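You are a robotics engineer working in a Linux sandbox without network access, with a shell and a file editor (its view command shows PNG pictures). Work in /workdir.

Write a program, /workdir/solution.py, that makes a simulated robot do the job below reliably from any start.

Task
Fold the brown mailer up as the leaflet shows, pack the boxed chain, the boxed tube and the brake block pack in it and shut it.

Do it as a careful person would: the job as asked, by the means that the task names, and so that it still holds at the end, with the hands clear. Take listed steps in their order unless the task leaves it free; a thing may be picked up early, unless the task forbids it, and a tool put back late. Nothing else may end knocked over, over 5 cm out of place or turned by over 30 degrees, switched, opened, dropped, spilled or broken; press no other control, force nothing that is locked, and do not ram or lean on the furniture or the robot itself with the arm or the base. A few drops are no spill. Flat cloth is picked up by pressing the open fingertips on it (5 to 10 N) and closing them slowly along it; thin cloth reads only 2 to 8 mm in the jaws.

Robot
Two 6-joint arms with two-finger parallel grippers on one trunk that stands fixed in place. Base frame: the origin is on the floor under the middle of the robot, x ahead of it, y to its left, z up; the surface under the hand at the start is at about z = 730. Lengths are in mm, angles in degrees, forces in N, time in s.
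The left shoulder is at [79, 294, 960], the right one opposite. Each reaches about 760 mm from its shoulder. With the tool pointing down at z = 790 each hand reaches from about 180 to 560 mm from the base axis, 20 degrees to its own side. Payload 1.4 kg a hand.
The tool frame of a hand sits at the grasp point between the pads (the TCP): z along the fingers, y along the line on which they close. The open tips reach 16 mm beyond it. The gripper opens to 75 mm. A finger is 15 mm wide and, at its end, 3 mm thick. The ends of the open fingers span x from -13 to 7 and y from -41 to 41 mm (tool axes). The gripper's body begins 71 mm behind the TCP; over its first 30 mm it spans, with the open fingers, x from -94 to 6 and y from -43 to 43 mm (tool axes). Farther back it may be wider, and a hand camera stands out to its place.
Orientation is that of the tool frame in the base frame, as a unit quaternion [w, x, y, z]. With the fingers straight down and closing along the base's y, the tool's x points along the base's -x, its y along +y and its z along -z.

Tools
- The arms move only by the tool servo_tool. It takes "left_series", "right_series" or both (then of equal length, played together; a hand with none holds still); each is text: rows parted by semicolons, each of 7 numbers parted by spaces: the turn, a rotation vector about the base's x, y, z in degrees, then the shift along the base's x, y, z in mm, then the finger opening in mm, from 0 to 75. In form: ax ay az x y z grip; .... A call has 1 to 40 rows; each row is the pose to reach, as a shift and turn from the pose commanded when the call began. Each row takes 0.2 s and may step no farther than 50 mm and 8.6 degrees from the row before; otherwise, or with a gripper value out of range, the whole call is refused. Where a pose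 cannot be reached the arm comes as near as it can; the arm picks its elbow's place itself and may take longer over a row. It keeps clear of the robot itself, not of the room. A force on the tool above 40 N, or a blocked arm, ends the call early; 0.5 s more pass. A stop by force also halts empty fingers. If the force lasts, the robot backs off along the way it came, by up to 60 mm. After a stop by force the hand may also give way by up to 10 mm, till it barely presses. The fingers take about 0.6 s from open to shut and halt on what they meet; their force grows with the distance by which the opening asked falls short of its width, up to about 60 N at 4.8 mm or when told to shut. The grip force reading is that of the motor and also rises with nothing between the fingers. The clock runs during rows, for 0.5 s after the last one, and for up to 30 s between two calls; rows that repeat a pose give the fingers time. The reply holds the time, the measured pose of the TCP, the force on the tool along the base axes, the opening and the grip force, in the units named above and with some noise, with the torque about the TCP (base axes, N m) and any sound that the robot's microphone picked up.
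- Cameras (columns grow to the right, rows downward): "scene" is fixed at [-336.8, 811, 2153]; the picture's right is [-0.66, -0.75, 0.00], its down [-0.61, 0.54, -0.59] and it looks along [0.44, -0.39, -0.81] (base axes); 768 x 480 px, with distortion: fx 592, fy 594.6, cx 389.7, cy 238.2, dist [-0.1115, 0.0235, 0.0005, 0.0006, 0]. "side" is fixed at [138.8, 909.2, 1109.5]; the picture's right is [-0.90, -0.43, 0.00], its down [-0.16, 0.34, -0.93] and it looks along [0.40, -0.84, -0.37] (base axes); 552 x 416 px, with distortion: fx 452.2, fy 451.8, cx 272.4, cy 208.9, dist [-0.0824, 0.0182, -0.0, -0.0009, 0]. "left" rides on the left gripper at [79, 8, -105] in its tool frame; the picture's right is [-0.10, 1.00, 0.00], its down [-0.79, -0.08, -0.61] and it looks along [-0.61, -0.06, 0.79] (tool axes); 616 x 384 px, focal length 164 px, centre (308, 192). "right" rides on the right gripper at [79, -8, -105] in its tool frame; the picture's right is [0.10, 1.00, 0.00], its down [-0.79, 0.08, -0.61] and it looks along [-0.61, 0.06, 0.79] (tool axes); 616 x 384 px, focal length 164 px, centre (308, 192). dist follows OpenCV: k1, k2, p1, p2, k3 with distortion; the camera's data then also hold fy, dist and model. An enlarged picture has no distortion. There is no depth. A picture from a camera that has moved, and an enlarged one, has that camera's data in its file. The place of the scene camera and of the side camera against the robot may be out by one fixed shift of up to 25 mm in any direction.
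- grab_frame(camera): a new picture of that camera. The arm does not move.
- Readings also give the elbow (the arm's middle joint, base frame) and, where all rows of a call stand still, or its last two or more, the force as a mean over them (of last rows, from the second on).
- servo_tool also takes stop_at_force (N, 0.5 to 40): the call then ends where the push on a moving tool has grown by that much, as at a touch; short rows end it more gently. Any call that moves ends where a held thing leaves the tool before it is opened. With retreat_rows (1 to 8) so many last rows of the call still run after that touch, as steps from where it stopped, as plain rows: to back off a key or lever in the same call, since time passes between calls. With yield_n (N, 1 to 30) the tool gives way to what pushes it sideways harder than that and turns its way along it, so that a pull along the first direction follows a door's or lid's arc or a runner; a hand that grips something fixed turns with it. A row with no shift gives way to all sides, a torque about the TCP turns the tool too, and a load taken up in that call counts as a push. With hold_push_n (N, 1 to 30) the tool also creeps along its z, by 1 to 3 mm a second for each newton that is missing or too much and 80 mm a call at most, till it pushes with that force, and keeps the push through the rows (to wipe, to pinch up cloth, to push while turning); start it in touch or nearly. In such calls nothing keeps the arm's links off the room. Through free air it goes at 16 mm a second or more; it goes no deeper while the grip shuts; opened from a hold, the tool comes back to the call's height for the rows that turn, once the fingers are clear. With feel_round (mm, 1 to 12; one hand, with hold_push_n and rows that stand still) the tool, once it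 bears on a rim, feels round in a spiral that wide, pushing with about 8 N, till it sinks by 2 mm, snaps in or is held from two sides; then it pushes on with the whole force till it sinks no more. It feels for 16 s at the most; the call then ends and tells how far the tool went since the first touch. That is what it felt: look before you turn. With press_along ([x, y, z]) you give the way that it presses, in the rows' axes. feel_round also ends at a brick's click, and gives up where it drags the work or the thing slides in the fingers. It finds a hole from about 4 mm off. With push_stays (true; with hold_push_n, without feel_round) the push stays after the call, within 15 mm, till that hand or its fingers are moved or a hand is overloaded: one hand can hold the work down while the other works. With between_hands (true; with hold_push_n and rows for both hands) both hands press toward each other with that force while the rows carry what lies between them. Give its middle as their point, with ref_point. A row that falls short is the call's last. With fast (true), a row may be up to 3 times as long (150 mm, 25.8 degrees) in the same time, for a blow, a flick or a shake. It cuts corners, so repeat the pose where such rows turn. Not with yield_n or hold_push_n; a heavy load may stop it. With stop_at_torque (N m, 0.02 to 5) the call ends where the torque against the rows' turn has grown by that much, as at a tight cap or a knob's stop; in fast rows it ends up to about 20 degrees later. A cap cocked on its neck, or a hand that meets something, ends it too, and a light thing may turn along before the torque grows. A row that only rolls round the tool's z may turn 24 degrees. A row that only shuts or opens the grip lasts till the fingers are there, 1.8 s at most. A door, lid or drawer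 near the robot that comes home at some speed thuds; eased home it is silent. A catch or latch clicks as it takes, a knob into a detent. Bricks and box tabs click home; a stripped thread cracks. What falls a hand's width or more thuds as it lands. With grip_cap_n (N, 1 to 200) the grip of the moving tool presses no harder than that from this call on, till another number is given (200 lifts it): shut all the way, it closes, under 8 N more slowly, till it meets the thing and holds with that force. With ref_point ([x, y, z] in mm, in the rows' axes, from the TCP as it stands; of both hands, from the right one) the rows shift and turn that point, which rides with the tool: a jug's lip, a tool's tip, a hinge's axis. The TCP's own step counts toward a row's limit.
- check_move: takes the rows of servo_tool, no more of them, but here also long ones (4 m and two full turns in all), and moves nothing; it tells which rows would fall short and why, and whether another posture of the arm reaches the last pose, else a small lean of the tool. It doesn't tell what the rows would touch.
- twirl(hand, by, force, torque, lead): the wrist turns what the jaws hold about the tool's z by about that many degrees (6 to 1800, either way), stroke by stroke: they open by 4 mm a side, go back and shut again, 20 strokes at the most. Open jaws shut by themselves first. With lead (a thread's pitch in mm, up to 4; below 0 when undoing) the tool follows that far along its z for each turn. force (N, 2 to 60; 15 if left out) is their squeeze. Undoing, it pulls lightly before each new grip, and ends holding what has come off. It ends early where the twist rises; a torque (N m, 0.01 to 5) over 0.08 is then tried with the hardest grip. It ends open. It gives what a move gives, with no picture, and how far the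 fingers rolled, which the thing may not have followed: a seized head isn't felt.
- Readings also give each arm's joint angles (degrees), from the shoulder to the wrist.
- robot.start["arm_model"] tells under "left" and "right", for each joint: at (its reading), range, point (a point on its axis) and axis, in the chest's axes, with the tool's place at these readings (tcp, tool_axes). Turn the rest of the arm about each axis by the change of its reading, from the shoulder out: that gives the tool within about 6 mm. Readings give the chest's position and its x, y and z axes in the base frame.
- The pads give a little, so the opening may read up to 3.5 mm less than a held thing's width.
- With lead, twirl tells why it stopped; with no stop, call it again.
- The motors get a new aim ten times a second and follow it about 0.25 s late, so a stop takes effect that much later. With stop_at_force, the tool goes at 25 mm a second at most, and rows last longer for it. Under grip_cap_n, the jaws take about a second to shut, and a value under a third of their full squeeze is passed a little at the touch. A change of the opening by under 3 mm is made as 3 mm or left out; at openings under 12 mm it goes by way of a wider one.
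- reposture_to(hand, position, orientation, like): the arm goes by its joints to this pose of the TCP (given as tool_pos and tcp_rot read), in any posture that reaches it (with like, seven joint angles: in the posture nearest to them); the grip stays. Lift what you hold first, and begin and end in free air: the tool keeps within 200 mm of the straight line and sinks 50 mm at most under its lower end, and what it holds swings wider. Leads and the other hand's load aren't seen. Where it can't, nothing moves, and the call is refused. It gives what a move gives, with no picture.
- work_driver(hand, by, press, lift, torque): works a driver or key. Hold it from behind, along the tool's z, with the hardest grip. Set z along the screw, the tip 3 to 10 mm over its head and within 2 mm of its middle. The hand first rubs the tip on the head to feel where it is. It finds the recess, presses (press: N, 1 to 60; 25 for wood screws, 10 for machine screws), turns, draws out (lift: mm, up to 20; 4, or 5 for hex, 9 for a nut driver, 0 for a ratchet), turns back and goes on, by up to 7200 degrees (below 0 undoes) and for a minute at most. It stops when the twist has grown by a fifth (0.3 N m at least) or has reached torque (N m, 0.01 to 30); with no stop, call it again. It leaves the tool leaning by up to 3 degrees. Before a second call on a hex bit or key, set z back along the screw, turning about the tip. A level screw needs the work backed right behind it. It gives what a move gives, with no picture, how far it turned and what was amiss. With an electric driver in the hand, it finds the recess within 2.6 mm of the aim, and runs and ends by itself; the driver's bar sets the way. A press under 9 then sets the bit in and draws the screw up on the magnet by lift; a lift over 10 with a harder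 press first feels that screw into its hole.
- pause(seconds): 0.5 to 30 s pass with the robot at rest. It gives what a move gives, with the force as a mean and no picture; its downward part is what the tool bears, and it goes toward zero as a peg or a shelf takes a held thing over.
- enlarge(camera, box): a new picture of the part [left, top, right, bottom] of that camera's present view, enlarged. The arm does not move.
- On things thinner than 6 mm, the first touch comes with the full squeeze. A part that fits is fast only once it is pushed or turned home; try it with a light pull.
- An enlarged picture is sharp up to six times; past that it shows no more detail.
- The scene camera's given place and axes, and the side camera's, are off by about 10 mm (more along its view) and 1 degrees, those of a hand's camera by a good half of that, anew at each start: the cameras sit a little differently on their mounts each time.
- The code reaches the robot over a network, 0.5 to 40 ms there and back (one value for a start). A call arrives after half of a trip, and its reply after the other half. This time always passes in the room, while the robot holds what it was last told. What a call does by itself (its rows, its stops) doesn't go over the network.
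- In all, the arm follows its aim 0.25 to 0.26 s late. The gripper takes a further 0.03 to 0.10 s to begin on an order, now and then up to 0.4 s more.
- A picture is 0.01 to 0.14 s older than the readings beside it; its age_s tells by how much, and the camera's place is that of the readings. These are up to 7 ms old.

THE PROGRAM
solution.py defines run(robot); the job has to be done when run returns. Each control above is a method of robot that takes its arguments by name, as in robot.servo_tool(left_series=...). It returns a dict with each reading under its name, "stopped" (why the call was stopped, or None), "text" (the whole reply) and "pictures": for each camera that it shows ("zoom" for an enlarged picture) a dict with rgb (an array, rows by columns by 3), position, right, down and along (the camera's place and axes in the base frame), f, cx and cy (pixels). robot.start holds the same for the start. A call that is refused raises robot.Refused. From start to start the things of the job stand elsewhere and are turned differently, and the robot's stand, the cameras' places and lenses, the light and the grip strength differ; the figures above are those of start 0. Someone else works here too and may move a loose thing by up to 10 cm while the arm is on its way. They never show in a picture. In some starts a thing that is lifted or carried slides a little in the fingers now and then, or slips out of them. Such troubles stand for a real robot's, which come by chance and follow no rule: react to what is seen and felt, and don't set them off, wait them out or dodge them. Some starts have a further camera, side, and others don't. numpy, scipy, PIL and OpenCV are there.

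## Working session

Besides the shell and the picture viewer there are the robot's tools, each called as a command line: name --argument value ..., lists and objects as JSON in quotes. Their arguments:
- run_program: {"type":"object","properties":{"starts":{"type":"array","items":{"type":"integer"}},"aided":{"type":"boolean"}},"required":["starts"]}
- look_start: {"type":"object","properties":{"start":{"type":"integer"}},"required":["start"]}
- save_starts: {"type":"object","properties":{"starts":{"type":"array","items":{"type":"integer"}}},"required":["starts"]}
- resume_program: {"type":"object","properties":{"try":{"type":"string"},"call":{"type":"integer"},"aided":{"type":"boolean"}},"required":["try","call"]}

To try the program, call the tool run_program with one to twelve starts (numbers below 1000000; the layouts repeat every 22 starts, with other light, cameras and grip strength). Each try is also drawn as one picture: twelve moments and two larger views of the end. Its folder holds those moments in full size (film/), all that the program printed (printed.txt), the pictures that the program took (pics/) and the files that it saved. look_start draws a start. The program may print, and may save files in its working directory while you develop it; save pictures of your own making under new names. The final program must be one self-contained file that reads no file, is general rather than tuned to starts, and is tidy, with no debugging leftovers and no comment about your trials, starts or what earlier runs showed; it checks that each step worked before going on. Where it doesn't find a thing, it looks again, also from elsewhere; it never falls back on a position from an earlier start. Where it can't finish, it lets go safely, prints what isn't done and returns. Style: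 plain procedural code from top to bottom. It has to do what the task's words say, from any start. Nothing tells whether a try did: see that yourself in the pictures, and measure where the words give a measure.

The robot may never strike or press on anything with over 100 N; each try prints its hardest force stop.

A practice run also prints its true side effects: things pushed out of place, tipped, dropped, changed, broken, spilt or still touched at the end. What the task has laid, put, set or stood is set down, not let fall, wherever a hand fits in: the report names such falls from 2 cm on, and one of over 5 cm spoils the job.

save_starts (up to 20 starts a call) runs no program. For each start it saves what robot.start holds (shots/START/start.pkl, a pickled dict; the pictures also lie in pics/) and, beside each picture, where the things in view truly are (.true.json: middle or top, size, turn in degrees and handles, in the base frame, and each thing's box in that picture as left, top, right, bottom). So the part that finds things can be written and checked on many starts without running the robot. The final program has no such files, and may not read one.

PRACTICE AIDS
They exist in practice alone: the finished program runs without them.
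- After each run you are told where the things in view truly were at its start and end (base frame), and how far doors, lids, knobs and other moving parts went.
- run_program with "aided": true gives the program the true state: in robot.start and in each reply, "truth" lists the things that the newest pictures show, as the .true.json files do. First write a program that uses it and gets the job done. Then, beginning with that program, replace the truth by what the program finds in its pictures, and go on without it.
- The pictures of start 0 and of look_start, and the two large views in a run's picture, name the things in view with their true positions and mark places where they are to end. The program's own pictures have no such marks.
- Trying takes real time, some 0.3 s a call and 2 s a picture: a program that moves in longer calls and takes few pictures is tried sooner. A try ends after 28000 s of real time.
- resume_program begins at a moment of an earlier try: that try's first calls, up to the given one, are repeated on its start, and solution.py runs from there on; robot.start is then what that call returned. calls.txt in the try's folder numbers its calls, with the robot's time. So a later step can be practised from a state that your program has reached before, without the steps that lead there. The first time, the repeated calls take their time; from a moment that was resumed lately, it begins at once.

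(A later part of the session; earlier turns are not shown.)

```bash
cd /workdir && cat src/f_crease.py
```

```text
# ---------------------------------------------------------------- creasing the blank with the left hand
KEPT = 0.6  # the share of a fold that the card keeps when it has been held for some seconds


def crease_frame(name, s):
    """On a crease, s from the blank's middle line: y leads out along the flat flap, z out of its parent."""
    parent, point, way, _ = PANELS[name]
    return panel_frames()[parent] @ frame(point + s * np.abs(way[[1, 0, 2]]), np.column_stack([np.cross(way, UP), way, UP]))


def flap_length(name):
    _, point, way, outline = PANELS[name]
    return ((outline - point[:2]) @ way[:2]).max()


def across(C, flip, y, z, lean, shift=0.0):
    """Jaws across a crease, leaning outward; their middle lies shift outward of the point y, z."""
    return C @ frame([0, y, z], turn([1, 0, 0], -lean)) @ frame([0, shift, 0], axes(-UP, [flip, 0, 0]))


def faces(C, flip, angle, reach, tilt=0.0):
    """Holding a flap by its faces, at this reach from its crease."""
    return across(C, flip, reach * cos(angle), reach * sin(angle), 90 - angle) @ frame(0, turn([0, 1, 0], tilt))


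def under_edge(C, flip, lean):
    """The way on which a leaning hand gets its outer finger under the edge of a flap and brings that upright."""
    return [across(C, flip, 60 + k * sin(lean), 3 + k * cos(lean), lean, -18) for k in (45, 0)] + [faces(C, flip, 98, 40)]


def stance(name, poses):
    """A place on a crease, over the table, and a side for the camera, from which the hand best reaches the poses."""
    places = {"front wall": (45, -45), "back ear": (84,), "inner wall": (0, -25)}[" ".join(name.split()[-2:])]
    creases = [crease_frame(name, s) for s in places]
    creases = [C for C in creases if C[0, 3] > S["edge"] + 10] or [max(creases, key=lambda C: C[0, 3])]
    return roomiest(LEFT, [(C, flip) for C in creases for flip in (1, -1)], lambda choice: poses(*choice))


def widest_lean(name, most):
    """How far the hand can lean out to get under a flap."""
    for lean in range(most, 0, -2):
        if motors(LEFT, under_edge(*stance(name, lambda *at: under_edge(*at, lean)), lean))[1].min() > 4:
            return lean
    return 0


def shut_on_card(hand):
    move(hand, [], grip=0, grip_cap_n=200, rest=1)
    need(1 < S[hand]["width"] < 12, "the fingers missed the card")
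    holds(hand)


def take(hand, T, opening=30, back=45):
    travel(hand, drawn_back(hand, T, back), 110, opening)
    place(hand, [T])
    shut_on_card(hand)


def release(hand, opening=30, back=45):
    holds_nothing(hand)
    move(hand, [pose(hand)], rest=1)
    move(hand, [], grip=opening, rest=1)
    move(hand, [drawn_back(hand, aim(hand), back)])


def press_inner(T, flip, width, force):
    return pushing(LEFT, T, -force * UP, [0, flip * width / 2, 0])


def pinch(name, force, attempt):
    """Lift a flat flap: one finger presses beside its crease, and the other rolls its edge up."""
    C, flip = stance(name, lambda *at: [across(*at, -10, 1, lean, 37.5) for lean in (4, -10, -20, -30, -40)])
    angle, length = fold(name), flap_length(name)
    level, span = ((3, 70), (2.2, 69), (3.6, 71.5), (1.5, 70), (2.7, 72))[attempt]
    inside = min(span - length * cos(angle) - 12 * sin(angle), 14)
    leans = [a for a in np.linspace(0, -32, 9) if a > -10 or motors(LEFT, across(C, flip, -inside, 1, a, 32))[1] > 9]

    def press(leans, rise, **options):
        """Roll the hand about its inner fingertip; tells how much higher to aim for the force to be right."""
        width = S[LEFT]["width"]
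        poses = [press_inner(across(C, flip, -inside, rise, lean, width / 2), flip, width, force) for lean in leans]
        move(LEFT, poses, speed=65, **options)
        return rise + np.clip((S[LEFT]["force"][2] - force - 2) / 5, -1.5, 2.5)

    T = across(C, flip, -inside, 1, level, 37.5)
    travel(LEFT, frame((25 + length * sin(angle)) * UP + 6 * C[:3, 1]) @ T, 100, 75)
    place(LEFT, [frame(7 * UP + 6 * C[:3, 1]) @ T, frame(5 * UP) @ T])
    move(LEFT, [frame(-4 * UP) @ T], speed=40, rest=1)
    rise = press([level], 1 + np.clip((S[LEFT]["force"][2] - 16) / 6, 0, 5), rest=1)
    move(LEFT, [], rest=2, grip=length * cos(angle) - 8, grip_cap_n=11)
    if S[LEFT]["width"] > length * cos(angle) - 2.5:
        for part in np.array_split(leans, 3):
            rise = press(part, rise)
        wait(6)
    T = frame(6 * UP) @ pose(LEFT) @ frame([0, flip * (S[LEFT]["width"] - 77) / 2, 0])
    move(LEFT, [T, across(C, flip, -12, 40, -10, 37.5)], grip=75, grip_cap_n=200)
    expect(name, KEPT * (angle + 32), 8)


def grab(name, C, flip, lean):
    """Get the outer finger under a raised flap and take it by its faces; tells how far from the crease."""
    angle, length = fold(name), flap_length(name)
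    edge = length * vec(cos(angle), sin(angle)) + 2.5 * vec(sin(angle), -cos(angle))
    up = vec(sin(lean), cos(lean))
    depth = min(22, (apply(C, [0, *edge])[2] - TABLE - 3.5) / cos(lean))
    under = edge - depth * up
    opening = max(abs(depth * cos(lean + angle) / sin(lean + angle)) + 12, 22)
    far, near, there = (across(C, flip, *(under + [out, 0] + back * up), lean, -opening / 2)
                        for out, back in ((7, 42), (7, 3), (1, 1)))
    travel(LEFT, far, 100, opening)
    place(LEFT, [near, there], speed=100)
    move(LEFT, [], grip=0, grip_cap_n=14, rest=1)
    held, start = across(C, flip, *((length - depth) * up), lean), aim(LEFT)
    for k, squeeze in ((0.5, 14), (0.9, 25), (1, 55)):
        move(LEFT, [between(start, held, k)], speed=30, grip_cap_n=squeeze)
    shut_on_card(LEFT)
    return length - depth


def bend(name, lean, top, seconds=8):
    """Take a flap by its faces and hold it folded over."""
    C, flip = stance(name, lambda *at: under_edge(*at, lean) + [faces(*at, a, 40) for a in range(100, top, 4)])
    while top > 80 and motors(LEFT, faces(C, flip, top, 40))[1] < 5:
        top -= 3
    reach = grab(name, C, flip, lean)
    move(LEFT, [faces(C, flip, a, reach) for a in np.linspace(90 - lean, top, 10)], rest=1)
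    wait(seconds)
    move(LEFT, [faces(C, flip, a, reach) for a in np.linspace(top, KEPT * top + 3, 6)], rest=1)
    release(LEFT)
    expect(name, KEPT * top, 8)


def overfold(name, angle, lean=22):
    """Squeeze a raised flap over toward a finger that holds its parent down."""
    inside = flap_length(name) - 7
    C, flip = stance(name, lambda *at: [across(*at, -inside, 1, -a, 37.5) for a in (3, lean)])

    def jaws(k, width):
        return across(C, flip, -inside, 1.0, -3 - (lean - 3) * k, width / 2)

    def pressed(k, width):
        return press_inner(jaws(k, width), flip, width, 15), width

    out = frame(12 * C[:3, 1])
    travel(LEFT, frame(70 * UP) @ out @ jaws(0, 75), 100, 75)
    place(LEFT, [frame(8 * UP) @ out @ jaws(0, 75), frame(4 * UP) @ jaws(0, 75)], speed=100)
    last = (inside * sin(angle) + HALF_CARD * (1 + cos(angle))) / sin(angle - lean)
    squeeze = [pressed(1, w) for w in np.linspace(75, last, 12)]
    play(LEFT, [(frame(-z * UP) @ jaws(0, 75), 75) for z in (0, 1.5, 3)] + [pressed(0, 75)] * 2
         + [pressed(k, 75) for k in np.linspace(0, 1, 9)] + squeeze[:1] + squeeze + squeeze[-1:])
    wait(12)
    away = ((0, 0, 1), (0, 4, 1), (5, 12, 0.8), (10, 35, 0.6), (10, 70, 0.4))
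    play(LEFT, squeeze[::-2] + squeeze[:1] + [(frame(z * UP + y * C[:3, 1]) @ jaws(k, 75), 75) for y, z, k in away])
    expect(name, KEPT * (angle - 4), 8)


def ear_grip(name, angle, flip):
    """Holding an ear of the raised front wall from its top edge."""
    C = crease_frame(name, -100)
    return C @ frame(0, turn([1, 0, 0], angle)) @ frame([0, 38, 0], axes([-np.sign(C[2, 0]), 0, 0], [0, flip, 0]))


def turn_ear(name, top):
    angles = np.linspace(fold(name), top, 14)
    flip = roomiest(LEFT, (1, -1), lambda f: [ear_grip(name, a, f) for a in angles])
    take(LEFT, ear_grip(name, angles[0], flip))
    move(LEFT, [ear_grip(name, a, flip) for a in angles], rest=1)
    wait(12)
    move(LEFT, [ear_grip(name, a, flip) for a in np.linspace(top, KEPT * top + 3, 6)], rest=1)
    release(LEFT)
    expect(name, KEPT * (top - 6), 8)


def footprint():
    """Points along the edges of the mailer's panels."""
    return line_points(S["x"], LINE_ENDS).reshape(-1, 3)


def by_front_wall(angle, tilt, s, flip):
    """The way to the front wall, and the hold on it that sets it at this angle."""
    C = crease_frame("front wall", s)
    held = faces(C, flip, angle, 38, tilt)
    first = frame(faces(C, flip, fold("front wall"), 50)[:3, 3] - faces(C, flip, angle, 50)[:3, 3]) @ held
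    return [first @ frame([0, 0, -45]), first, held]


def carry(goal, lift, opening):
    """Take the mailer by its front wall to a place (x, y, turn), keeping it off the things on the table."""
    middle = frame([0, 60, 0])
    here, there = box_frame() @ middle, on_table(*goal) @ middle
    points = footprint()

    def shifts(detour):
        return [frame([-detour * min(2 * sin(180 * k), 1), 0, 0]) @ between(here, there, k) @ inv(here)
                for k in np.linspace(0, 1, 13)]

    def poses(choice):
        *approach, held = by_front_wall(*choice)
        return approach + [shift @ held for shift in way]

    def space(way, beyond):
        swept = np.vstack([apply(shift, points) for shift in way[1:-1]])
        return free_space(np.vstack([swept[swept[:, 0] > beyond], here[:3, 3]]))

    way = max((shifts(detour) for detour in (0, 25, 50, 75, 100)), key=lambda way: min(space(way, 630), 20))
    lift = 55 if lift and space(way, 0) < 10 else lift
    path = in_reach(LEFT, poses(roomiest(LEFT, product((fold("front wall"), 90), (0, -20, 20), (30, -30), (1, -1)), poses)))
    need(len(path) > 3, "the front wall is out of reach")
    take(LEFT, path[1], opening)
    move(LEFT, [frame(lift * UP) @ T for T in path[2:]], speed=90)
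    place(LEFT, path[-1:], speed=90)
    expect_moved(way[len(path) - 3], [8, 8, 3])
    release(LEFT, opening)


def tip_over(side, angle):
    """Tip the blank by its front wall, so that the table bends the flaps on that side."""
    s = -1 if side == LEFT else 1
    pivot = box_frame() @ frame([s * 98.3, 0, HALF_CARD])

    def poses(flip):
        *approach, held = by_front_wall(88, -20 * s * flip, 0, flip)
        return approach + [pivot @ frame(0, turn([0, s, 0], a)) @ inv(pivot) @ held for a in np.linspace(0, angle, 12)]

    _, first, *path = poses(roomiest(LEFT, (1, -1), poses))
    path = in_reach(LEFT, [first] + path)
    take(LEFT, first)
    move(LEFT, path, rest=1)
    wait(8)
    move(LEFT, path[::-1], rest=1)
    release(LEFT)
    for part, share in ((" outer wall", 0.52), (" back ear", 0.4)):
        expect(side + part, max(fold(side + part), share * angle), 8)
    for name in (side + " wall top", side + " inner wall", side + " lid wing", "back wall", "lid"):
        expect(name, None, 4)


def work_fold(name, least, step, tries=3, views=FROM_ABOVE):
    """Repeat a step, looking after each, till a fold rests at this angle or more."""
    for attempt in range(tries):
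        before = fold(name)
        if before >= least:
            break
        try:
            step(attempt)
        except RuntimeError as trouble:
            print(f"{name}: {trouble}")
            back_off(LEFT)
        look(LEFT, views, {name: (max(before - 20, -1), 112)})
    return fold(name) >= least


def lies_at(goal, slack):
    """Whether the mailer lies within this slack of a place (mm, and half as many degrees)."""
    miss = S["x"][PART["box"]] - goal
    return np.hypot(*miss[:2]) < slack and abs((miss[2] + 180) % 360 - 180) < slack / 2


def bring_to(goal, slack):
    """Carry the mailer to a place unless it lies there; once it is a box, it slides."""
    boxed = fold("back wall") > 45
    for _ in range(4):
        if lies_at(goal, slack):
            return
        try:
            carry(goal, *((0, 18) if boxed else (8, 30)))
        except RuntimeError as trouble:
            print(f"carrying the mailer: {trouble}")
            back_off(LEFT)
        expect("front wall", None, 3)
        look(LEFT, FROM_FRONT if boxed else FROM_ABOVE)


def push_out(way):
    """Slide the flat blank away from the robot, with the fingertips on its base."""
    T = frame(box_frame()[:3, 3] + 3 * UP, turn([0, 1, 0], -8) @ DOWN)
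    travel(LEFT, frame(30 * UP) @ T, 100, 40)
    place(LEFT, [frame(3 * UP) @ T])
    move(LEFT, [pushing(LEFT, frame([x, 0, 0]) @ T, vec(push, 0, -14)) for x, push in ((0, 0), (0, 6), (way, 6))], speed=50, rest=2)
    move(LEFT, [frame(z * UP) @ pose(LEFT) for z in (0, 40)])
    expect_moved(frame([0.7 * way, 0, 0]), [15, 8, 3])
    look(LEFT)


def raise_flap(name, force, most, views=FROM_ABOVE):
    """Bring a flap that may still lie flat to where it stands up."""
    least = 0
    for _ in range(4):
        least = max(least, min(53 - widest_lean(name, most), 36))
        work_fold(name, least, lambda attempt: pinch(name, force, attempt), 5, views)
        if work_fold(name, 45, lambda attempt: bend(name, widest_lean(name, most), 117), 1, views):
            return
        least = min(fold(name) + 3, 36)
    raise RuntimeError(f"the {name} does not come up")


def creasing_place():
    return vec(max(S["edge"] + 48, 345), 300, -90)


def crease_front():
    look(LEFT)
    for _ in range(4):
        if widest_lean("front wall", 38) < 20 and box_frame()[0, 3] < 370 and free_space(footprint() + [30, 0, 0]) > 5:
            push_out(30)
    raise_flap("front wall", 25, 38, AT_FRONT_EDGE + FROM_ABOVE)
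    bring_to(creasing_place(), 20)
    need(work_fold("front wall", 74, lambda attempt: bend("front wall", 10, 132, 14), 2) or fold("front wall") > 66,
         "the front wall does not stay up")
    for side in HANDS:
        ear = side + " front ear"
        bring_to(creasing_place(), 25)
        need(work_fold(ear, 83, lambda attempt: turn_ear(ear, 155 + 5 * attempt)) or fold(ear) > 72, f"the {ear} springs back")


def crease_sides():
    for side in HANDS:
        bring_to(creasing_place(), 30)
        need(work_fold(side + " outer wall", 18, lambda attempt: tip_over(side, 65)), f"the {side} side does not come up")
    for side in HANDS:
        ear = side + " back ear"
        bring_to(creasing_place(), 30)
        raise_flap(ear, 16, 30)
        need(work_fold(ear, 83, lambda attempt: overfold(ear, 157 + 4 * attempt)) or fold(ear) > 72, f"the {ear} springs back")
```

```bash
cd /workdir && cat src/g_walls.py src/j_run.py
```

```text
# ---------------------------------------------------------------- putting the walls together with both hands
# A side rolls over the ears through these stages: the folds of its outer wall, top and inner wall,
# the inner finger's distance from the last crease, and the outer finger's from the mailer's middle.
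ROLL = np.array([(90, 18, 17, 32, 135), (90, 54, 19, 36, 123), (90, 73, 17, 40, 116), (90, 90, 17, 44, 108),
                 (90, 90, 40, 47, 101), (90, 90, 60, 50, 100.5), (90, 90, 72, 51, 100.5), (90, 90, 82, 52, 100.5),
                 (90, 90, 88, 53, 100.5)])
SIGN = {LEFT: -1, RIGHT: 1}


def by_back_ear(side, wall, height, reach, tilt):
    """Holding a back ear by its faces, with the back wall at this angle."""
    v, z = vec(59, HALF_CARD) + height * vec(cos(wall), sin(wall)) + reach * vec(-sin(wall), cos(wall))
    return over(SIGN[side] * 95, v, z, tilt + wall)


def work_place():
    """Where both hands reach the mailer: its front toward the right arm, clear of other things and the table's edge."""
    points = apply(inv(box_frame()), footprint())

    def spot(angle):
        return vec(60 + 565 * cos(angle), -300 + 565 * sin(angle), angle - 112)

    def margin(angle):
        B = on_table(*spot(angle))
        return min(free_space(apply(B, points[points[:, 2] < 50])), apply(B, [-95, 0, 0])[0] - S["edge"], 30)

    return spot(max(range(53, 58), key=lambda angle: margin(angle) - 2 * angle))


def to_work_place():
    S["work place"] = work_place()
    bring_to(S["work place"], 14)
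    park(LEFT)
    loosen(RIGHT, (4, 4, 1))
    for view in ((60, -40, 150, 30), (0, -50, 130, 35)):
        look(RIGHT, [view], drift=(0.5, 0.5, 0.2))
    park(RIGHT)
    look(LEFT, drift=(0.5, 0.5, 0.2))
    bring_to(S["work place"], 22)


def take_back_ear():
    """Take the left back ear where both hands reach it; tells the way that raises the back wall, and to what angle."""
    tilt = next((t for t in range(-20, -5, 3) if motors(LEFT, by_back_ear(LEFT, 0, 46, 64, t))[1] > 3), -5)
    angles = np.linspace(max(fold("back wall"), 0), 57 - tilt, 17)
    path = in_reach(LEFT, [by_back_ear(LEFT, a, 38, 35, tilt) for a in angles])
    need(len(path) > 13, "the back wall is out of reach")
    take(LEFT, path[0], 24, 32)
    return path, angles[len(path) - 1]


def start_over():
    back_off(LEFT)
    look(LEFT, folds={"left back ear": (40, 130)})
    to_work_place()


def take_other_ear(tilt):
    glance(RIGHT, by_back_ear(RIGHT, fold("back wall"), 34, 43, tilt) @ frame([0, 0, -70]), 30)
    place(RIGHT, [by_back_ear(RIGHT, fold("back wall"), 34, 43, tilt)])
    shut_on_card(RIGHT)


def clamp_ears(wall, tilt, v):
    """Set the back wall at this angle, take both left ears where they meet and slide them down onto the base."""
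    move(RIGHT, [pushing(RIGHT, by_back_ear(RIGHT, wall, 34, 43, tilt), -f * UP) for f in (0, 8)], speed=60, rest=2)
    expect("back wall", wall, 4)
    glance(LEFT, over(-95, -18, 100, 24), 24)
    place(LEFT, [over(-95, v, 22, 33)], grip=20)
    move(LEFT, [], grip=1.6, rest=3)
    holds(LEFT)
    move(LEFT, [pushing(LEFT, over(-95, v + 4, 6, 28), box_frame()[:3, :3] @ [0, 2, -12])], speed=25, rest=3)
    move(LEFT, [pushing(LEFT, pose(LEFT), -12 * UP)], rest=2)
    release(RIGHT, 20, 60)
    for name, angle in (("back wall", 88), ("front wall", 86), ("lid", -1)):
        expect(name, angle, 4)
    glance(RIGHT, over(80, -30, 125, 28), 40)


def stand_walls():
    """Raise the back wall, and hold it and the front wall upright with the left hand on their ears."""
    path, raised = insist(take_back_ear, start_over)
    move(LEFT, path, speed=80, rest=2)
    expect("back wall", raised, 6)
    expect("lid", 0, 4)
    wall, tilt, v = 86.5, 31 - raised, 0
    insist(lambda: take_other_ear(tilt), lambda: back_off(RIGHT))
    release(LEFT, 24, 15)
    move(LEFT, [over(-95, 12, 95, 42), over(-95, -18, 100, 24)])
    for tries_left in (3, 2, 1, 0):
        clamp_ears(wall, tilt, v)
        front, back = fold("front wall"), fold("back wall")
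        if front > 83.5 and 83.5 < back < 90.3 or not tries_left:  # only then does a side fit over the ears
            break
        wall, v = wall - np.clip(back - 88, -2, 2), v - 2 * (front < 85)
        insist(lambda: take_other_ear(tilt), lambda: back_off(RIGHT))
        release(LEFT, 20, 60)
        expect("front wall", 79, 4)


def rolling(side, tilt, outer, top, inner, reach, outside):
    """One fingertip on the inner wall of a side that is folded so, and the other finger outside the mailer."""
    way = outer + top + inner
    point = vec(98.3, HALF_CARD)
    for length, a in ((61, outer), (6.7, outer + top), (59, way), (HALF_CARD, way - 90), (reach - 59, max(way, 103))):
        point += length * vec(cos(a), sin(a))
    u = point[0] + np.interp(way, [125, 160], [3, 0])
    width = np.clip(outside - u, 0, 66)
    return over(SIGN[side] * (u + width / 2), -22, point[1], tilt - np.interp(u, [160, 200], [0, 10])), width


def roll_side(side, tilt):
    """Raise a side, wrap it over the ears and work its tabs into their slots."""
    s, clicks = SIGN[side], S["clicks"]
    flat = [fold(side + part) for part in (" outer wall", " wall top", " inner wall")] + [40, 125]
    stages = np.vstack([np.linspace(flat, ROLL[0], 16)] + [np.linspace(a, b, 6)[1:] for a, b in zip(ROLL, ROLL[1:])])
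    rows = [rolling(side, tilt, *stage) for stage in stages]
    outside = frame(12 * s * box_frame()[:3, 0]) @ rows[0][0]
    move(side, [frame(55 * UP) @ outside, outside], grip=0, rest=1)
    play(side, rows[:16] + rows[15:16])
    play(side, rows[16:36])
    with contextlib.suppress(RuntimeError):
        play(side, rows[36:] + rows[-1:])
        move(side, [], grip=7, rest=1)
    for squeeze, v in ((10, -10), (14, -10), (18, -22), (14, 2), (0, 0)):
        move(side, [], grip=26, grip_cap_n=200, rest=1)
        if S["clicks"] >= clicks + 2 or not squeeze:
            break
        place(side, [over(s * 95, v, 36, tilt)])
        move(side, [], grip=0, grip_cap_n=squeeze, rest=1)
        with contextlib.suppress(RuntimeError):
            move(side, [over(s * 95, v, 14, tilt)], speed=20, rest=1)
    need(S["clicks"] > clicks, f"the {side} tabs do not click in")
    for part, angle in ((" outer wall", 90), (" wall top", 81), (" inner wall", 98)):
        expect(side + part, angle, 1)
    for part in (" front ear", " back ear"):
        expect(side + part, 90, 0)


def join_walls():
    roll_side(RIGHT, 28)
    wall = over(95, 2, 9, 26)
    place(RIGHT, [wall], grip=26)
    move(RIGHT, [], grip=5, rest=1)
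    holds(RIGHT)
    move(RIGHT, [pushing(RIGHT, wall, -12 * UP)], rest=2)
    release(LEFT, 14, 70)
    glance(LEFT, over(-80, -30, 125, 22), 40)
    roll_side(LEFT, 22)
    release(LEFT, 30, 80)
    release(RIGHT, 30, 80)
    park(RIGHT)
    for name, angle in (("back wall", 89), ("front wall", 87), ("lid", 0)):
        expect(name, angle, 3)
    look(LEFT, FROM_FRONT)
# ---------------------------------------------------------------- the job
STEPS = (("find the blank", survey),
         ("crease the front wall and its ears", crease_front),
         ("crease the sides and the back ears", crease_sides),
         ("bring the blank between the hands", to_work_place),
         ("stand the front and back walls up", stand_walls),
         ("lock the sides", join_walls),
         ("pack the cartons", pack),
         ("fold the lid's flaps", crease_lid),
         ("shut the lid", shut_lid))


def run(robot):
    begin(robot)
    for i, (_, step) in enumerate(STEPS):
        try:
            step()
        except (RuntimeError, robot.Refused) as trouble:
            print(f"Stopped: {trouble}. Not done: {'; '.join(what for what, _ in STEPS[i:])}.")
            for hand in HANDS:
                back_off(hand)
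            break
    for hand in HANDS:
        with contextlib.suppress(RuntimeError):
            park(hand)
```

```bash
cd /workdir && cat src/h_pack.py src/i_lid.py
```

```text
# ---------------------------------------------------------------- packing with the right hand
# A carton's frame sits in the middle of its underside, with x along its length.
CHAIN, TUBE, BRAKES = "boxed chain", "boxed tube", "brake block pack"
CARTONS = {CHAIN: vec(88, 52, 20), TUBE: vec(92, 44, 32), BRAKES: vec(74, 36, 18)}
BOARD = 9.0
ROUND = np.array([cos(np.arange(0, 360, 6)), sin(np.arange(0, 360, 6))])


def corners(T, size):
    return apply(T, np.array(list(product((-0.5, 0.5), (-0.5, 0.5), (0, 1)))) * size)


def over_table(picture, patch):
    """Where over the table a patch of a picture lies."""
    C = camera(picture)
    ray = C[:3, :3] @ vec(*((patch.min(0) + patch.max(0)) / 2 - [picture["cx"], picture["cy"]]), picture["f"])
    return (C[:3, 3] + ray * (TABLE + 20 - C[2, 3]) / min(ray[2], -0.01))[:2]


def patches(picture, name):
    """The outlines of the largest patches of a carton's colour."""
    r, g, b = np.moveaxis(np.log(cv2.blur(picture["rgb"].astype(np.float32), (3, 3)) + 15), 2, 0)
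    tint = {CHAIN: (g - b) * (r - g < 0.5), TUBE: b - r, BRAKES: (r - g) * (r - g > g - b)}[name]
    tint = tint - max(np.percentile(tint, 60), 0.12)

    def solid(mask):
        closed = cv2.morphologyEx(np.uint8(mask), cv2.MORPH_CLOSE, np.ones((5, 5)))
        return cv2.morphologyEx(closed, cv2.MORPH_OPEN, np.ones((3, 3)))

    count, labels = cv2.connectedComponents(solid(tint > 0.24))
    vivid = np.flatnonzero(np.bincount(labels[tint > 0.42], minlength=count)[1:] > 60) + 1
    cores = [solid((labels == i) & (tint > 0.33 * np.percentile(tint[labels == i], 90))) for i in vivid]
    hulls = sorted((cv2.convexHull(cv2.findNonZero(core))[:, 0] for core in cores if core.any()), key=cv2.contourArea)
    return [hull for hull in hulls if (np.abs(over_table(picture, hull) - [480, -80]) < [340, 480]).all()][-2:]


def fit_carton(picture, patch, T, size, spread):
    """Shift and turn a carton, within these spreads, till its outline fits a patch; tells what share is amiss."""
    C, extent, fingers = camera(picture), (patch @ ROUND).max(0) + 1, np.float32(finger_shadow(picture, S["x"]))

    def moved(z):
        return T @ frame((z * spread)[:3], from_rotvec((z * spread)[3:]))

    def overhang(z):
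        return (project(picture, C, corners(moved(z), size)) @ ROUND).max(0) - extent

    def misses(z):
        miss = overhang(z) / 3
        return np.r_[np.where(miss > 0, np.sqrt(np.log1p(miss ** 2)) * np.maximum(shown, 0.1), miss), z]

    z, shown = np.zeros(6), 1
    for _ in range(2):
        fit = least_squares(misses, z, max_nfev=30)
        z, points = fit.x, corners(moved(fit.x), size)
        pixels = project(picture, C, points)
        shown = (~hidden(points, C[:3, 3], panel_frames()) & (sample(fingers, pixels) == 0))[(pixels @ ROUND).argmax(0)]
    return np.quantile(np.abs(overhang(z)), max(0.75 * shown.mean(), 0.3)) / extent.mean(), fit.cost, moved(z)


def support(picture, T, size):
    """The height of what a carton lies on: the mailer, the grey board or the table."""
    if (np.abs(apply(inv(box_frame()), T[:3, 3])[:2]) < [90, 57]).all():
        return TABLE + 2 * HALF_CARD
    ring = apply(T, np.c_[ROUND.T / np.abs(ROUND).max(0)[:, None] * (size[:2] / 2 + 7), np.zeros(ROUND.shape[1])])
    wood = brown_parts(picture).astype(np.float32)
    for patch in patches(picture, CHAIN) + patches(picture, BRAKES):
        cv2.fillConvexPoly(wood, patch, 0)
    wood = sample(cv2.erode(wood, np.ones((7, 7))), project(picture, camera(picture), ring))
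    return TABLE + BOARD * ((wood > 0.5).mean() < 0.2)


def spot_carton(picture, name):
    """Note where a carton lies, flat or on its side, if the picture shows it."""
    finds = []
    for patch in patches(picture, name):
        x, y = over_table(picture, patch)
        fits = [(*fit_carton(picture, patch, frame(6 * UP) @ on_table(x, y, yaw), size, vec(30, 30, 3, 0, 0, 60)), size)
                for size in (CARTONS[name], CARTONS[name][[0, 2, 1]]) for yaw in (0, 60, 120)]
        finds.append(min(fits, key=lambda fit: fit[1] * (1.6 if fit[3][2] > fit[3][1] else 1)))
    amiss, cost, T, size = min(finds, key=lambda fit: fit[0], default=[1] * 4)
    if amiss > (0.2 if cost < 5 else 0.13):
        return False
    T[2, 3] = support(picture, T, size)
    fits = [fit_carton(picture, patch, T, size, vec(10, 10, 0, 0, 0, 10)) for patch in patches(picture, name)]
    S[name] = min(fits, key=lambda fit: fit[1])[2], size
    return True


def look_for(name):
    """Find a carton: where it was last seen, or else wherever it may lie."""
    places = [(430, -240), (600, -150), (300, -280), (500, -400), (400, -30), box_frame()[:2, 3]]
    for x, y in ([S[name][0][:2, 3]] if name in S else []) + places:
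        tilt = np.interp(np.hypot(x - 60, y + 300), [300, 600], [0, 25])
        travel(RIGHT, facing(RIGHT, vec(x, y, TABLE), 290, tilt), 110, 75, rest=2)
        picture = photo(RIGHT)
        if name in [each for each in CARTONS if (each == name or each not in S) and spot_carton(picture, each)]:
            return
    raise RuntimeError(f"the {name} is not to be seen")


def hand_turn(tilt, lean):
    return turn([1, 0, 0], lean) @ turn([0, 1, 0], -tilt) @ DOWN


def best_hold(holds, opening, height):
    """The first of these poses that the hand reaches, also from above, and in which it is clear of the mailer."""
    holds = np.array(holds)
    room = np.minimum(motors(RIGHT, holds)[1], motors(RIGHT, frame(height * UP) @ holds)[1])
    need(room.max() > 3, "the place is out of reach")
    return max(holds[room > 3][:60], key=lambda T: min(clearance([frame(z * UP) @ T for z in (0, 7, 14, 21)], opening), 4))


def plan_grip(name):
    """A grip across a carton, tilted as the mailer will need it, that leans sideways no more than it must."""
    T, (_, width, height) = S[name]
    choices = sorted(product((0, 180), (28, 22, 34, 16, 40, 46, 8), range(-30, 31, 3), (0, -12, 12)),
                     key=lambda c: abs(c[2]) + 0.3 * abs(c[1] - 28) + 0.3 * abs(c[3]))
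    return best_hold([T @ frame([along, 0, max(height - 14, 4 + width / 2 * sin(abs(lean)), 6)], turn(UP, end) @ hand_turn(tilt, lean))
                      for end, tilt, lean, along in choices], width + 8, 40)


def lean_of(T):
    return np.degrees(np.arcsin(T[2, 1]))


def high_over(T):
    return in_reach(RIGHT, [frame(z * UP) @ T for z in (40, 60, 80)])[-1]


def in_mailer(name):
    """A carton's corners in the mailer's frame."""
    return apply(inv(box_frame()), corners(*S[name]))


def inside(name):
    return (np.abs(in_mailer(name).mean(0)[:2]) < [90, 57]).all()


def pick(name):
    """Take a carton and lift it; tells where it sits in the hand."""
    for _ in range(4):
        before, G = S[name][0], plan_grip(name)
        travel(RIGHT, high_over(G), 85, 75, rest=2)
        if not spot_carton(photo(RIGHT), name):
            look_for(name)
        elif np.linalg.norm((S[name][0] - before)[:3, 3]) < 15:
            break
    (T, size), G = S[name], plan_grip(name)
    slant = sin(abs(lean_of(G)))
    opening = size[1] + (9 if inside(name) else 18)
    above = frame((opening - size[1]) / 2 * slant * UP) @ G
    move(RIGHT, [high_over(G)], grip=opening, rest=1)
    place(RIGHT, [above], speed=80)
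    move(RIGHT, [G], grip=0, grip_cap_n=14, rest=6)
    need(abs(S[RIGHT]["width"] - size[1]) < 7 and S[RIGHT]["squeeze"] > 5, f"the fingers missed the {name}")
    held = inv(pose(RIGHT)) @ T
    held[1, 3] -= apply(held, [0, 0, size[2] / 2])[1]
    holds(RIGHT, np.vstack([corners(held, size * [k, 1, 1]) for k in (0, 0.5, 1)]))
    move(RIGHT, [frame(40 * UP) @ G], speed=60)
    return held


def look_into_box():
    """Look into the mailer, once the left hand has fetched it back if it has got away."""
    picture = look(RIGHT, INTO_BOX, drift=(3, 3, 1))
    if lies_at(S["work place"], 32):
        return picture
    park(RIGHT)
    look(LEFT, FROM_FRONT)
    bring_to(S["work place"], 14)
    park(LEFT)
    return look(RIGHT, INTO_BOX)


def slot(name, side):
    """How far from the mailer's middle a carton is to lie: the chain in the middle, the others beside it."""
    if name == CHAIN:
        return -3 * side
    s = side if name == TUBE else -side
    return s * min((min((s * in_mailer(CHAIN)[:, 0]).max(), 35) + 84) / 2, 79 - S[name][1][1] / 2)


def put(name, held, u):
    """Set a held carton down in the mailer, at this distance from its middle."""
    size = S[name][1]

    def setting(tilt, lean):
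        R = hand_turn(tilt, lean)
        along = R @ held[:3, 0]
        T = frame(0, turn(UP, 90 - np.degrees(np.arctan(along[1] / along[0]))) @ R)
        points = corners(T @ held, size)
        return box_frame() @ frame(vec(u, 3, 2 * HALF_CARD) - [*points.mean(0)[:2], min(points[:, 2].min(), -4)]) @ T

    def plan():
        ways = sorted(product(range(18, 44, 2), range(-20, 21, 2)), key=lambda way: -(hand_turn(*way) @ held[:3, 2])[2])
        return best_hold([setting(*way) for way in ways], size[1] + 6, 72)

    def above(T):
        return frame(72 * UP - 8 * box_frame()[:3, 1]) @ T

    def arrive():
        goal, B = above(plan()), box_frame()[:3, :3]
        if abs(apply(inv(box_frame()), aim(RIGHT)[:3, 3])[0]) > 100:
            travel(RIGHT, frame(B @ [195 - u, -25, 16]) @ goal, 70)
            move(RIGHT, [frame(B @ [0, -25, 16]) @ goal, goal], rest=2)
        else:
            travel(RIGHT, goal, 55, rest=2)
        picture, before = photo(RIGHT, [98, 50, 518, 312]), S["x"][PART["box"]].copy()
        loosen("box", (4, 4, 2))
        return picture, fit_mailer(picture) and lies_at(before, 20)

    picture, there = arrive()
    if not there:
        look_into_box()
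        picture, _ = arrive()
    fits = [fit_carton(picture, patch, pose(RIGHT) @ held, size, vec(8, 1, 4, 5, 8, 2)) for patch in patches(picture, name)]
    need(fits and S[RIGHT]["width"] > size[1] - 7, f"the {name} has slipped out")
    held = inv(pose(RIGHT)) @ min(fits, key=lambda fit: fit[1])[2]
    T = plan()
    place(RIGHT, [above(T), frame(8 * UP) @ T], speed=70)
    holds_nothing(RIGHT)
    move(RIGHT, [frame(-9 * UP) @ aim(RIGHT)], speed=30, rest=1)
    move(RIGHT, [T], grip=S[RIGHT]["width"] + 7, grip_cap_n=200, rest=2)
    S[name] = T @ held, size
    move(RIGHT, [frame(30 * UP) @ T, above(T)], speed=70)


def lies_well(name):
    """Whether a carton lies in the mailer, clear of where the lid's flaps come down."""
    points = in_mailer(name)
    return np.abs(points[:, 0]).max() < 82 and -51 < points[:, 1].min() < 20


def pack():
    bring_to(S["work place"], 28)
    park(LEFT)
    for name in CARTONS:
        if name not in S:
            look_for(name)
    side = 1 if lean_of(plan_grip(TUBE)) > lean_of(plan_grip(BRAKES)) - 1 else -1
    for _ in range(10):
        name = next((name for name in CARTONS if not lies_well(name)), None)
        if not name:
            break
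        try:
            put(name, pick(name), slot(name, side))
        except RuntimeError as trouble:
            print(f"{name}: {trouble}")
            back_off(RIGHT)
        picture = look_into_box()
        for each in CARTONS:
            if (each == name or inside(each)) and not spot_carton(picture, each):
                look_for(each)
    need(all(inside(name) for name in CARTONS), "not all cartons are in the mailer")
    park(RIGHT)
# ---------------------------------------------------------------- shutting the lid with the left hand
SHUTTING_PLACE = vec(426, 145, -113)


def lid_frame(angle):
    """On the lid's hinge: z leads along the lid, y out of its top."""
    return box_frame() @ frame([0, 59, 62.5], turn([1, 0, 0], angle))


def by_wing(s, angle, tilt):
    """Holding a wing of the upright lid by its faces, from above and outside."""
    wing = lid_frame(0) @ frame([s * 87.4, 0, 71], turn(UP, -s * angle))
    return wing @ frame([s * 38, 0, 0], axes([-s * sin(tilt), 0, -cos(tilt)], [s, 0, 0]))


def tuck_frame(angle, lid=0.0, u=0.0):
    return lid_frame(lid) @ frame([u, 0, 114.3], turn([1, 0, 0], angle))


def by_tuck(angle):
    """Holding the upright lid's tuck flap by its faces."""
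    return tuck_frame(angle) @ frame([0, 0, 32], axes(-UP, [1, 0, 0]))


def one_finger(point, lean, width, force):
    """A row with the front fingertip at a point, exerting a force; with a width below 0, the rear one."""
    T = frame(point, over(0, 0, 0, lean, 0, 90)[:3, :3]) @ frame([0, -width / 2, 0])
    return pushing(LEFT, T, force, [0, width / 2, 0]), abs(width)


def astride_tuck(lid, angle, reach, lean, spare, force):
    """One fingertip on the tuck flap, pushing toward the lid's hinge, and the other behind the lid."""
    point = apply(tuck_frame(angle, lid, 25), [0, HALF_CARD, reach])
    width = min((reach * sin(lid + angle) + HALF_CARD * (1 - cos(angle))) / cos(lean) + spare, 75)
    return one_finger(point, lean, width, force * unit(apply(lid_frame(0), [25, 0, 0]) - point))


def on_lid(angle, back, lean, width, force):
    """The rear fingertip on the lid, this far behind its front edge."""
    lid = lid_frame(angle)
    return one_finger(apply(lid, [15, HALF_CARD, 114.3 - back]), lean, -width, -force * lid[:3, 1])


def go_through(row, stages, steps, **options):
    rows = [row(*stage) for a, b in zip(stages, stages[1:]) for stage in [*np.linspace(a, b, steps + 1)[1:], b, b]]
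    play(LEFT, rows, **options)


def turn_wing(side, top):
    name, s = side + " lid wing", SIGN[side]
    angles = np.linspace(max(fold(name), 28), top, 16)
    tilt = next((t for t in range(68, 48, -4) if motors(LEFT, [by_wing(s, a, t) @ frame([0, 0, -25]) for a in angles])[1].min() > 4), 48)
    path = in_reach(LEFT, [by_wing(s, a, tilt) for a in angles])
    need(path, "the wing is out of reach")
    take(LEFT, path[0], 56 if fold(name) < 50 else 34, 34)
    move(LEFT, path, speed=50, rest=2)
    wait(12)
    move(LEFT, [by_wing(s, a, tilt) for a in np.linspace(angles[len(path) - 1], 93, 6)], rest=1)
    release(LEFT, 20, 40)
    pivot = lid_frame(0) @ frame([s * 87.4, 0, 0])
    expect_moved(pivot @ frame(0, turn(UP, -s * 7)) @ inv(pivot), [6, 6, 4])
    expect(name, KEPT * (top - 10), 8)
    expect("lid", None, 4)


def turn_tuck():
    T = by_tuck(max(fold("tuck flap"), 12))
    travel(LEFT, T @ frame([0, -10, -34]), 110, 50)
    place(LEFT, [T @ frame([0, -8, 0])])
    move(LEFT, [T], grip=20, rest=1)
    shut_on_card(LEFT)
    move(LEFT, in_reach(LEFT, [by_tuck(a) for a in np.linspace(max(fold("tuck flap"), 12), 84, 25)]), speed=50, rest=2)
    wait(10)
    move(LEFT, [by_tuck(a) for a in (64, 56, 47)], rest=1)
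    release(LEFT, 24, 40)
    expect("tuck flap", 44, 6)
    expect("lid", None, 4)


def squeeze_tuck(top):
    """Fold the tuck flap right over; the lid nods at first, or the fingertip would slip."""
    lid, now = fold("lid"), min(fold("tuck flap"), 72)
    nod = np.interp(now, [42, 70], [15, 0])
    stages = [(lid, now - 8, 44, 10, 20, 0), (lid + nod, now + 19, 44, 10, 20, 1.5), (lid + nod / 2, now + 38, 44, 8, 14, 3),
              (0, 115, 43, 6, 6, 4), (0, top, 42, 4, 2, 4)]
    T, width = astride_tuck(*stages[0])
    travel(LEFT, frame(20 * UP) @ T, 200, width)
    place(LEFT, [T])
    go_through(astride_tuck, stages, 8)
    wait(12)
    go_through(astride_tuck, [stages[-1], (0, 115, 42, 6, 8, 2), (0, 55, 42, 8, 20, 0)], 5)
    expect("tuck flap", KEPT * top, 6)
    expect("lid", None, 8)


def press_lid():
    """Press the lid home, and hold it there till its crease has set."""
    for _ in range(7):
        if S[LEFT]["force"][2] < 12:
            move(LEFT, [frame(-2.5 * UP) @ aim(LEFT)], rest=2)
    wait(20)
    move(LEFT, [frame(z * UP) @ pose(LEFT) for z in (0, 60)], speed=50, grip_cap_n=200)
    expect("lid", 88, 6)
    expect("tuck flap", 90, 4)


def bend_lid():
    stages = [(-4, 12, 2, 75, 0), (20, 14, 12, 75, 1.5), (45, 16, 20, 75, 2), (66, 18, 20, 75, 2)]
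    travel(LEFT, on_lid(-5, -10, 2, 75, 0)[0], 200, 75)
    go_through(on_lid, stages[:1] + stages, 8, grip_cap_n=10)
    wait(8)
    go_through(on_lid, [stages[-1], (33, 16, 20, 75, 0)], 4)
    move(LEFT, [frame(80 * UP) @ aim(LEFT)], grip_cap_n=200)
    expect("lid", 36, 6)
    expect("tuck flap", None, 4)


def tuck_in():
    """Lower the lid with one finger, while the other steers the tuck flap in behind the front wall."""
    now = min(fold("lid"), 48)
    stages = [(now - 4, 33, 10, 75, 0), (now, 34, 10, 75, 1), (50, 35, 19, 75, 3), (50, 35, 19, 40, 3), (60, 35, 29, 40, 3),
              (69, 35, 38, 40, 3), (71, 35, 24, 46, 3), (73, 35, 15, 62, 3), (80, 35, 5, 70, 3), (90, 35, 5, 70, 5)]
    if fold("lid") > 69:
        stages = [(64, 35, 5, 70, 0)] + stages[-2:]
    travel(LEFT, on_lid(stages[0][0] - 3, 0, 10, 75, 0)[0], 160, 75)
    place(LEFT, [on_lid(*stages[0])[0]])
    go_through(on_lid, stages, 6, grip_cap_n=10)
    press_lid()


def crease_lid():
    look(LEFT, FROM_FRONT)
    for side in HANDS:
        wing = side + " lid wing"
        for top in (160, 162, 164, 164):
            if fold(wing) < 87:
                bring_to(SHUTTING_PLACE - [0, 0, 3 * SIGN[side]], 24 if fold(wing) > 60 else 16)
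                work_fold(wing, 87, lambda attempt: turn_wing(side, top), 1, FROM_FRONT)
        need(fold(wing) > 80, f"the {wing} springs back")
    bring_to(SHUTTING_PLACE, 24)
    need(work_fold("tuck flap", 34, lambda attempt: turn_tuck(), 3, AT_LID + FROM_FRONT), "the tuck flap does not bend")
    need(work_fold("tuck flap", 73, lambda attempt: squeeze_tuck(136 + 5 * attempt), 4, AT_LID + FROM_FRONT),
         "the tuck flap springs back")


def shut_lid():
    need(work_fold("lid", 20, lambda attempt: bend_lid(), 3, FROM_FRONT), "the lid does not bend")
    need(work_fold("lid", 87, lambda attempt: tuck_in(), 5, FROM_FRONT), "the lid does not stay shut")
```

```bash
cd /workdir && cat src/z_dev.py; cat tools/g.sh tools/tr.sh; ls tools; ls runs | tail -20
```

```text
# ---------------------------------------------------------------- dev helpers
import pickle, time, traceback, sys, warnings
from PIL import Image
warnings.simplefilter('ignore')
np.set_printoptions(precision=1, suppress=True, linewidth=200)
DEV = dict(n=0, calls=[], truth={}, t0=time.time(), simt=0, base=0, said={}, merits=[], k=0, states={})
L, R = HANDS
ab = lambda k: ''.join(w[0] for w in k.split()).upper() if k != 'lid' else 'LID'
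I_ = lambda a: ','.join(str(round(x)) for x in a)
ncall = lambda: DEV['base'] + len(DEV['calls'])


def log(*a, file='log.txt'):
    for name in {file, 'trace.txt'}:
        with open(name, "a") as f: f.write(f"[{ncall()} {DEV['simt']:.0f}s] " + ' '.join(map(str, a)) + '\n')


def print(*a): log('PRINT', *a)


def remember():
    DEV['states'][ncall()] = pickle.dumps((ncall(), {k: v for k, v in S.items() if k not in ('robot', 'free')}))


def where():
    names = [f.name for f in traceback.extract_stack() if f.filename.endswith('solution.py')]
    return '>'.join([n for n in names if n not in ('run', 'main', 'call', 'where', 'play', 'move', '<lambda>', 'work_fold', 'fit_mailer', 'wrapped', '<genexpr>')][-2:])


def st(t, h=L, file='log.txt'):
    M = box_frame(); T = inv(M) @ pose(h); now = angles().split(); old = DEV['said']; key = lambda a: a.split('=')[0] if '=' in a else 'M'
    new = [a for a in now if old.get(key(a)) != a]; old.update({key(a): a for a in now})
    log(t, h[0], '@' + I_(T[:3, 3]), 'z' + I_(np.degrees(np.arcsin(T[:2, 2]))), 'F' + I_(S[h]['force'] @ M[:3, :3]), f"w{S[h]['width']} g{S[h]['squeeze']:.0f}", *new, file=file)


class Spy:
    def __init__(self, robot):
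        self.r = robot; self.start = robot.start; self.Refused = robot.Refused
        self.keep("start", {}, robot.start); DEV['calls'].clear()
        DEV['cams'] = dict(robot.start.get('pictures', {}))
    def keep(self, name, kw, r):
        for t in r.get("truth", []): DEV["truth"][t["name"].replace("brown mailer ", "")] = dict(t, call=len(DEV['calls']) + 1)
        DEV['simt'] = r.get('time', DEV['simt'])
        DEV['last'] = r
        DEV["calls"].append((name, kw, {k: v for k, v in r.items() if k not in ("pictures", "text")}))
        if r.get('stopped'): log('STOPPED', where(), r['stopped'])
        for k in r:
            if not (k.startswith(('left_', 'right_', 'chest')) or 'joints allow' in k or k in ('stopped', 'text', 'time', 'truth', 'pictures', 'taken', 'arm_model', 'stops so far') or k.startswith('stopped in')) and name not in ('check_move', 'enlarge', 'start', 'grab_frame'): log('NOTE', k, r[k])
    def __getattr__(self, name):
        def call(**kw):
            remember()
            r = getattr(self.r, name)(**kw); self.keep(name, kw, r)
            if name in ('servo_tool', 'pause'):
                DEV['hand'] = R if 'right_series' in kw else L if 'left_series' in kw else DEV.get('hand', L)
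                c = S['clicks']; note(r); S['clicks'] = c; st(where(), DEV['hand'], 'trace.txt')
            return r
        return call


def dev_proj(p, X):
    d = np.array(X) - p['position']
    x = d @ p['right'] / (d @ p['along']); y = d @ p['down'] / (d @ p['along'])
    k = p.get('dist', [0] * 5); r2 = x * x + y * y; s = 1 + k[0] * r2 + k[1] * r2 * r2
    return np.array([p['cx'] + p['f'] * x * s, p['cy'] + p.get('fy', p['f']) * y * s]), d @ p['along']


def snap(name, X=(0, 0, 40), half=150, cam='side'):
    if cam not in DEV['cams']:
        DEV['cams'][cam] = S['robot'].grab_frame(camera=cam)['pictures'][cam]
    p = DEV['cams'][cam]; c, d = dev_proj(p, apply(box_frame(), X)); H, W = p['rgb'].shape[:2]
    h = min(half * p['f'] / d, H / 2 - 1); w = h * W / H
    c = np.clip(c, [w, h], [W - w, H - h])
    z = S['robot'].enlarge(camera=cam, box=[int(c[0] - w), int(c[1] - h), int(c[0] + w), int(c[1] + h)])
    Image.fromarray(z['pictures']['zoom']['rgb']).save(f"s{DEV['n']:02d}_{name}.png"); DEV['n'] += 1


def true_box():
    m = DEV['truth']['brown mailer']
    return frame([m['centre'][0], m['centre'][1], TABLE], turn(UP, m['yaw']))


def angles():
    n = len(DEV['calls']); m = DEV['truth'].get('brown mailer')
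    if not m: return ''
    return f"M{m['centre'][0]:.0f},{m['centre'][1]:.0f},{m['yaw']:.0f}{',t%d' % m['tilt'] if m.get('tilt') else ''}{'' if m['call']>=n else '?'} " + ' '.join(f"{ab(k)}={t['now']:.0f}" for k, t in sorted(DEV['truth'].items()) if 'now' in t and t['call'] >= n and (abs(t['now']) > 1.5 or ab(k) in DEV['said']))


def dev_merit(p, im, x, w, m, inner=merit):
    v = inner(p, im, x, w, m); DEV['merits'].append(f'{m.sum():.0f}/{len(m)}:{v:.2f}'); return v
merit = dev_merit


def dev_fit(p, *a, inner=fit_mailer):
    x0, d0 = S['x'].copy(), S['doubt'].copy(); DEV['merits'].clear(); ok = inner(p, *a); T = DEV['truth']; n = len(DEV['calls'])
    if not p.get('kept'):
        p['kept'] = 1; q = dict(p, rgb=cv2.imencode('.png', p['rgb'])[1])
        pickle.dump(dict(p=q, x=x0, doubt=d0, truth=T, chain=S[p['hand']]['chain'], call=n, args=a), open(f"look{ncall():04d}.pkl", 'wb'))
    m = T.get('brown mailer'); err = S['x'][30:33] - ([*m['centre'][:2], m['yaw']] if m else 0); err[2] = (err[2] + 180) % 360 - 180
    changed = [f"{ab(k)}={fold(k):.0f}" for k, v in zip(FOLDS, DEV.get('folds', np.zeros(16))) if abs(fold(k) - v) > 1.5]; DEV['folds'] = S['x'][33:49].copy()
    bad = [f"!{ab(k)}{fold(k):.0f}/{T[k]['now']:.0f}" for k in FOLDS if k in T and T[k]['call'] >= n - 1 and abs(T[k]['now'] - fold(k)) > 5]
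    log('fit', where().replace('>dev_fit', ''), p['hand'][0], 'ok' if ok else 'FAILED', *DEV['merits'], ('err' if m else 'at') + I_(err), *changed, *bad)
    return ok
fit_mailer = dev_fit


def mark(name):
    log('MARK', name, 'real', round(time.time() - DEV['t0']), angles())
    pickle.dump((ncall(), {k: v for k, v in S.items() if k != 'robot'}), open(f'mark_{name}.pkl', 'wb'))


def resume(robot):
    import base64, zlib
    n, state = pickle.loads(zlib.decompress(base64.b64decode(RESUME)))
    S.clear(); S.update(state); S['robot'] = robot; DEV['base'] = n; c = S['clicks']; note(robot.start); S['clicks'] = c


def overlay(picture, x=None):
    x = S['x'] if x is None else x
    im = picture['rgb'].astype(np.float32); im = np.clip(im * 150 / np.median(im[:200, :, 0]), 0, 255).astype(np.uint8)
    C = camera(picture, x); X = line_points(x, LINE_ENDS); hid = hidden(X.mean(1), C[:3, 3], panel_frames(x))
    for p in project(picture, C, X)[~hid]:
        if abs(p).max() > 3000: continue
        a, b = p[0] * .75 + p[1] * .25, p[0] * .25 + p[1] * .75
        cv2.line(im, tuple((a * 16).round().astype(int).tolist()), tuple((b * 16).round().astype(int).tolist()), (0, 255, 255), 1, cv2.LINE_AA, 4)
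    return im


def main(robot):
    resume(robot) if RESUME_AT else begin(robot)
    for name in STAGES.split(','):
        globals()[name](); mark(name)
        if name == 'survey':
            log('edge', S['edge'], S['x'][:15], S['x'][15:30]); Image.fromarray(np.clip(S['free'][::-1, ::-1] * 3, 0, 255).astype(np.uint8)).save('map.png')


def run(robot):
    spy = Spy(robot)
    try:
        main(spy)
    except Exception:
        log('FAIL ' + ' | '.join(l.strip() for l in traceback.format_exc().splitlines()[5:] if not set(l) <= set(' ~^') and 'File' not in l)[-400:])
    finally:
        pickle.dump(DEV['calls'], open('calls.pkl', 'wb'))
        remember(); pickle.dump((DEV['states'], S.get('free')), open('states.pkl', 'wb'))
        log('real time', round(time.time() - DEV['t0']))


def handsnap(hand, name, box=(231, 125, 385, 221)):
    Image.fromarray(photo(hand, list(box))['rgb'][::-1, ::-1]).save(f"s{DEV['n']:02d}_{name}.png"); DEV['n'] += 1


def dev_spot(p, name, inner=spot_carton):
    ok = inner(p, name); t = DEV['truth'].get(name); n = len(DEV['calls'])
    if 'robot' in S and hasattr(S['robot'], 'keep'):
        if not p.get('kept'):
            p['kept'] = 1; pickle.dump(dict(p=dict(p, rgb=cv2.imencode('.png', p['rgb'])[1]), x=S['x'], doubt=S['doubt'], truth=DEV['truth'], chain=S[R]['chain'], call=n), open(f"look{ncall():04d}.pkl", 'wb'))
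        txt = ''
        if ok:
            T = S[name][0]; txt = ('in' + I_(in_mailer(name).mean(0)[:2]) if inside(name) else 'at' + I_(T[:3, 3])) + (' SIDE' if S[name][1][2] > S[name][1][1] else '')
            if t and t['call'] >= n - 1:
                txt += ' err' + I_(corners(*S[name]).mean(0) - t['centre']) + f",{(rotvec(T[:3, :3])[2] - t['yaw'] + 90) % 180 - 90:.0f}"
                if inside(name): txt += ' true' + I_(apply(inv(true_box()), t['centre'])[:2])
        log('spot', name.split()[-1], txt if ok else 'FAILED')
    return ok
spot_carton = dev_spot


def after():
    park(L); wait(5); log('END', angles())
#!/bin/bash
# g.sh RUN[_start] [-a]: log without good fits; montage of snaps
r=${1%%_*}; s=${1#*_}; [ "$s" = "$1" ] && s='*'
for d in /workdir/runs/$(printf %03d $r)_start$s; do echo "== ${d##*/}"
if [ "$2" = -a ]; then grep -v "fit calibrate.* ok" $d/log.txt; else grep -v "fit .* ok\|left the tool\|\] edge" $d/log.txt; fi | sed 's/ fit//; s/globals()\[name\](); mark(name) | //; s/; the commanded pose is now the measured one//' | cut -c1-${W:-170}
ls $d/s[0-9][0-9]_*.png >/dev/null 2>&1 && python3 /workdir/tools/mont.py /workdir/v/a.png ${C:-3} ${P:-450} $d/s[0-9][0-9]_*.png; done; true
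#!/bin/bash
# tr.sh RUN_start from to
r=${1%%_*}; s=${1#*_}
awk -v a=$2 -v b=$3 '{n=substr($1,2)+0; if(n>=a&&n<=b) print}' /workdir/runs/$(printf %03d $r)_start$s/trace.txt | sed 's/ [0-9]*s\] / /; s/^\[//; s/>dev_fit//; s/ (the readings are from after the stop)//' | grep -v "NOTE stopped\|PRINT.*stopped" | cut -c1-${W:-150}
build.py
c1.py
d1.py
dry.py
drylib.py
ed.py
ev.py
f1.py
f2.py
f3.py
f4.py
final.py
g.sh
g1.py
g2.py
g3.py
g4.py
g5.py
gap.py
geo.py
j.py
l.sh
last.sh
lay.py
ld.py
lib.py
model.py
mont.py
o.py
o2.py
o3.py
pin.py
rect.py
rl.py
show.py
t1.py
t10.py
t2.py
t3.py
t4.py
t5.py
t6.py
t7.py
t8.py
t9.py
tr.sh
089_start1
089_start22
089_start26
089_start27
089_start29
089_start30
089_start34
089_start36
090_start1
090_start25
090_start27
090_start28
090_start29
090_start30
090_start31
090_start34
090_start36
090_start39
090_start40
090_start41
```

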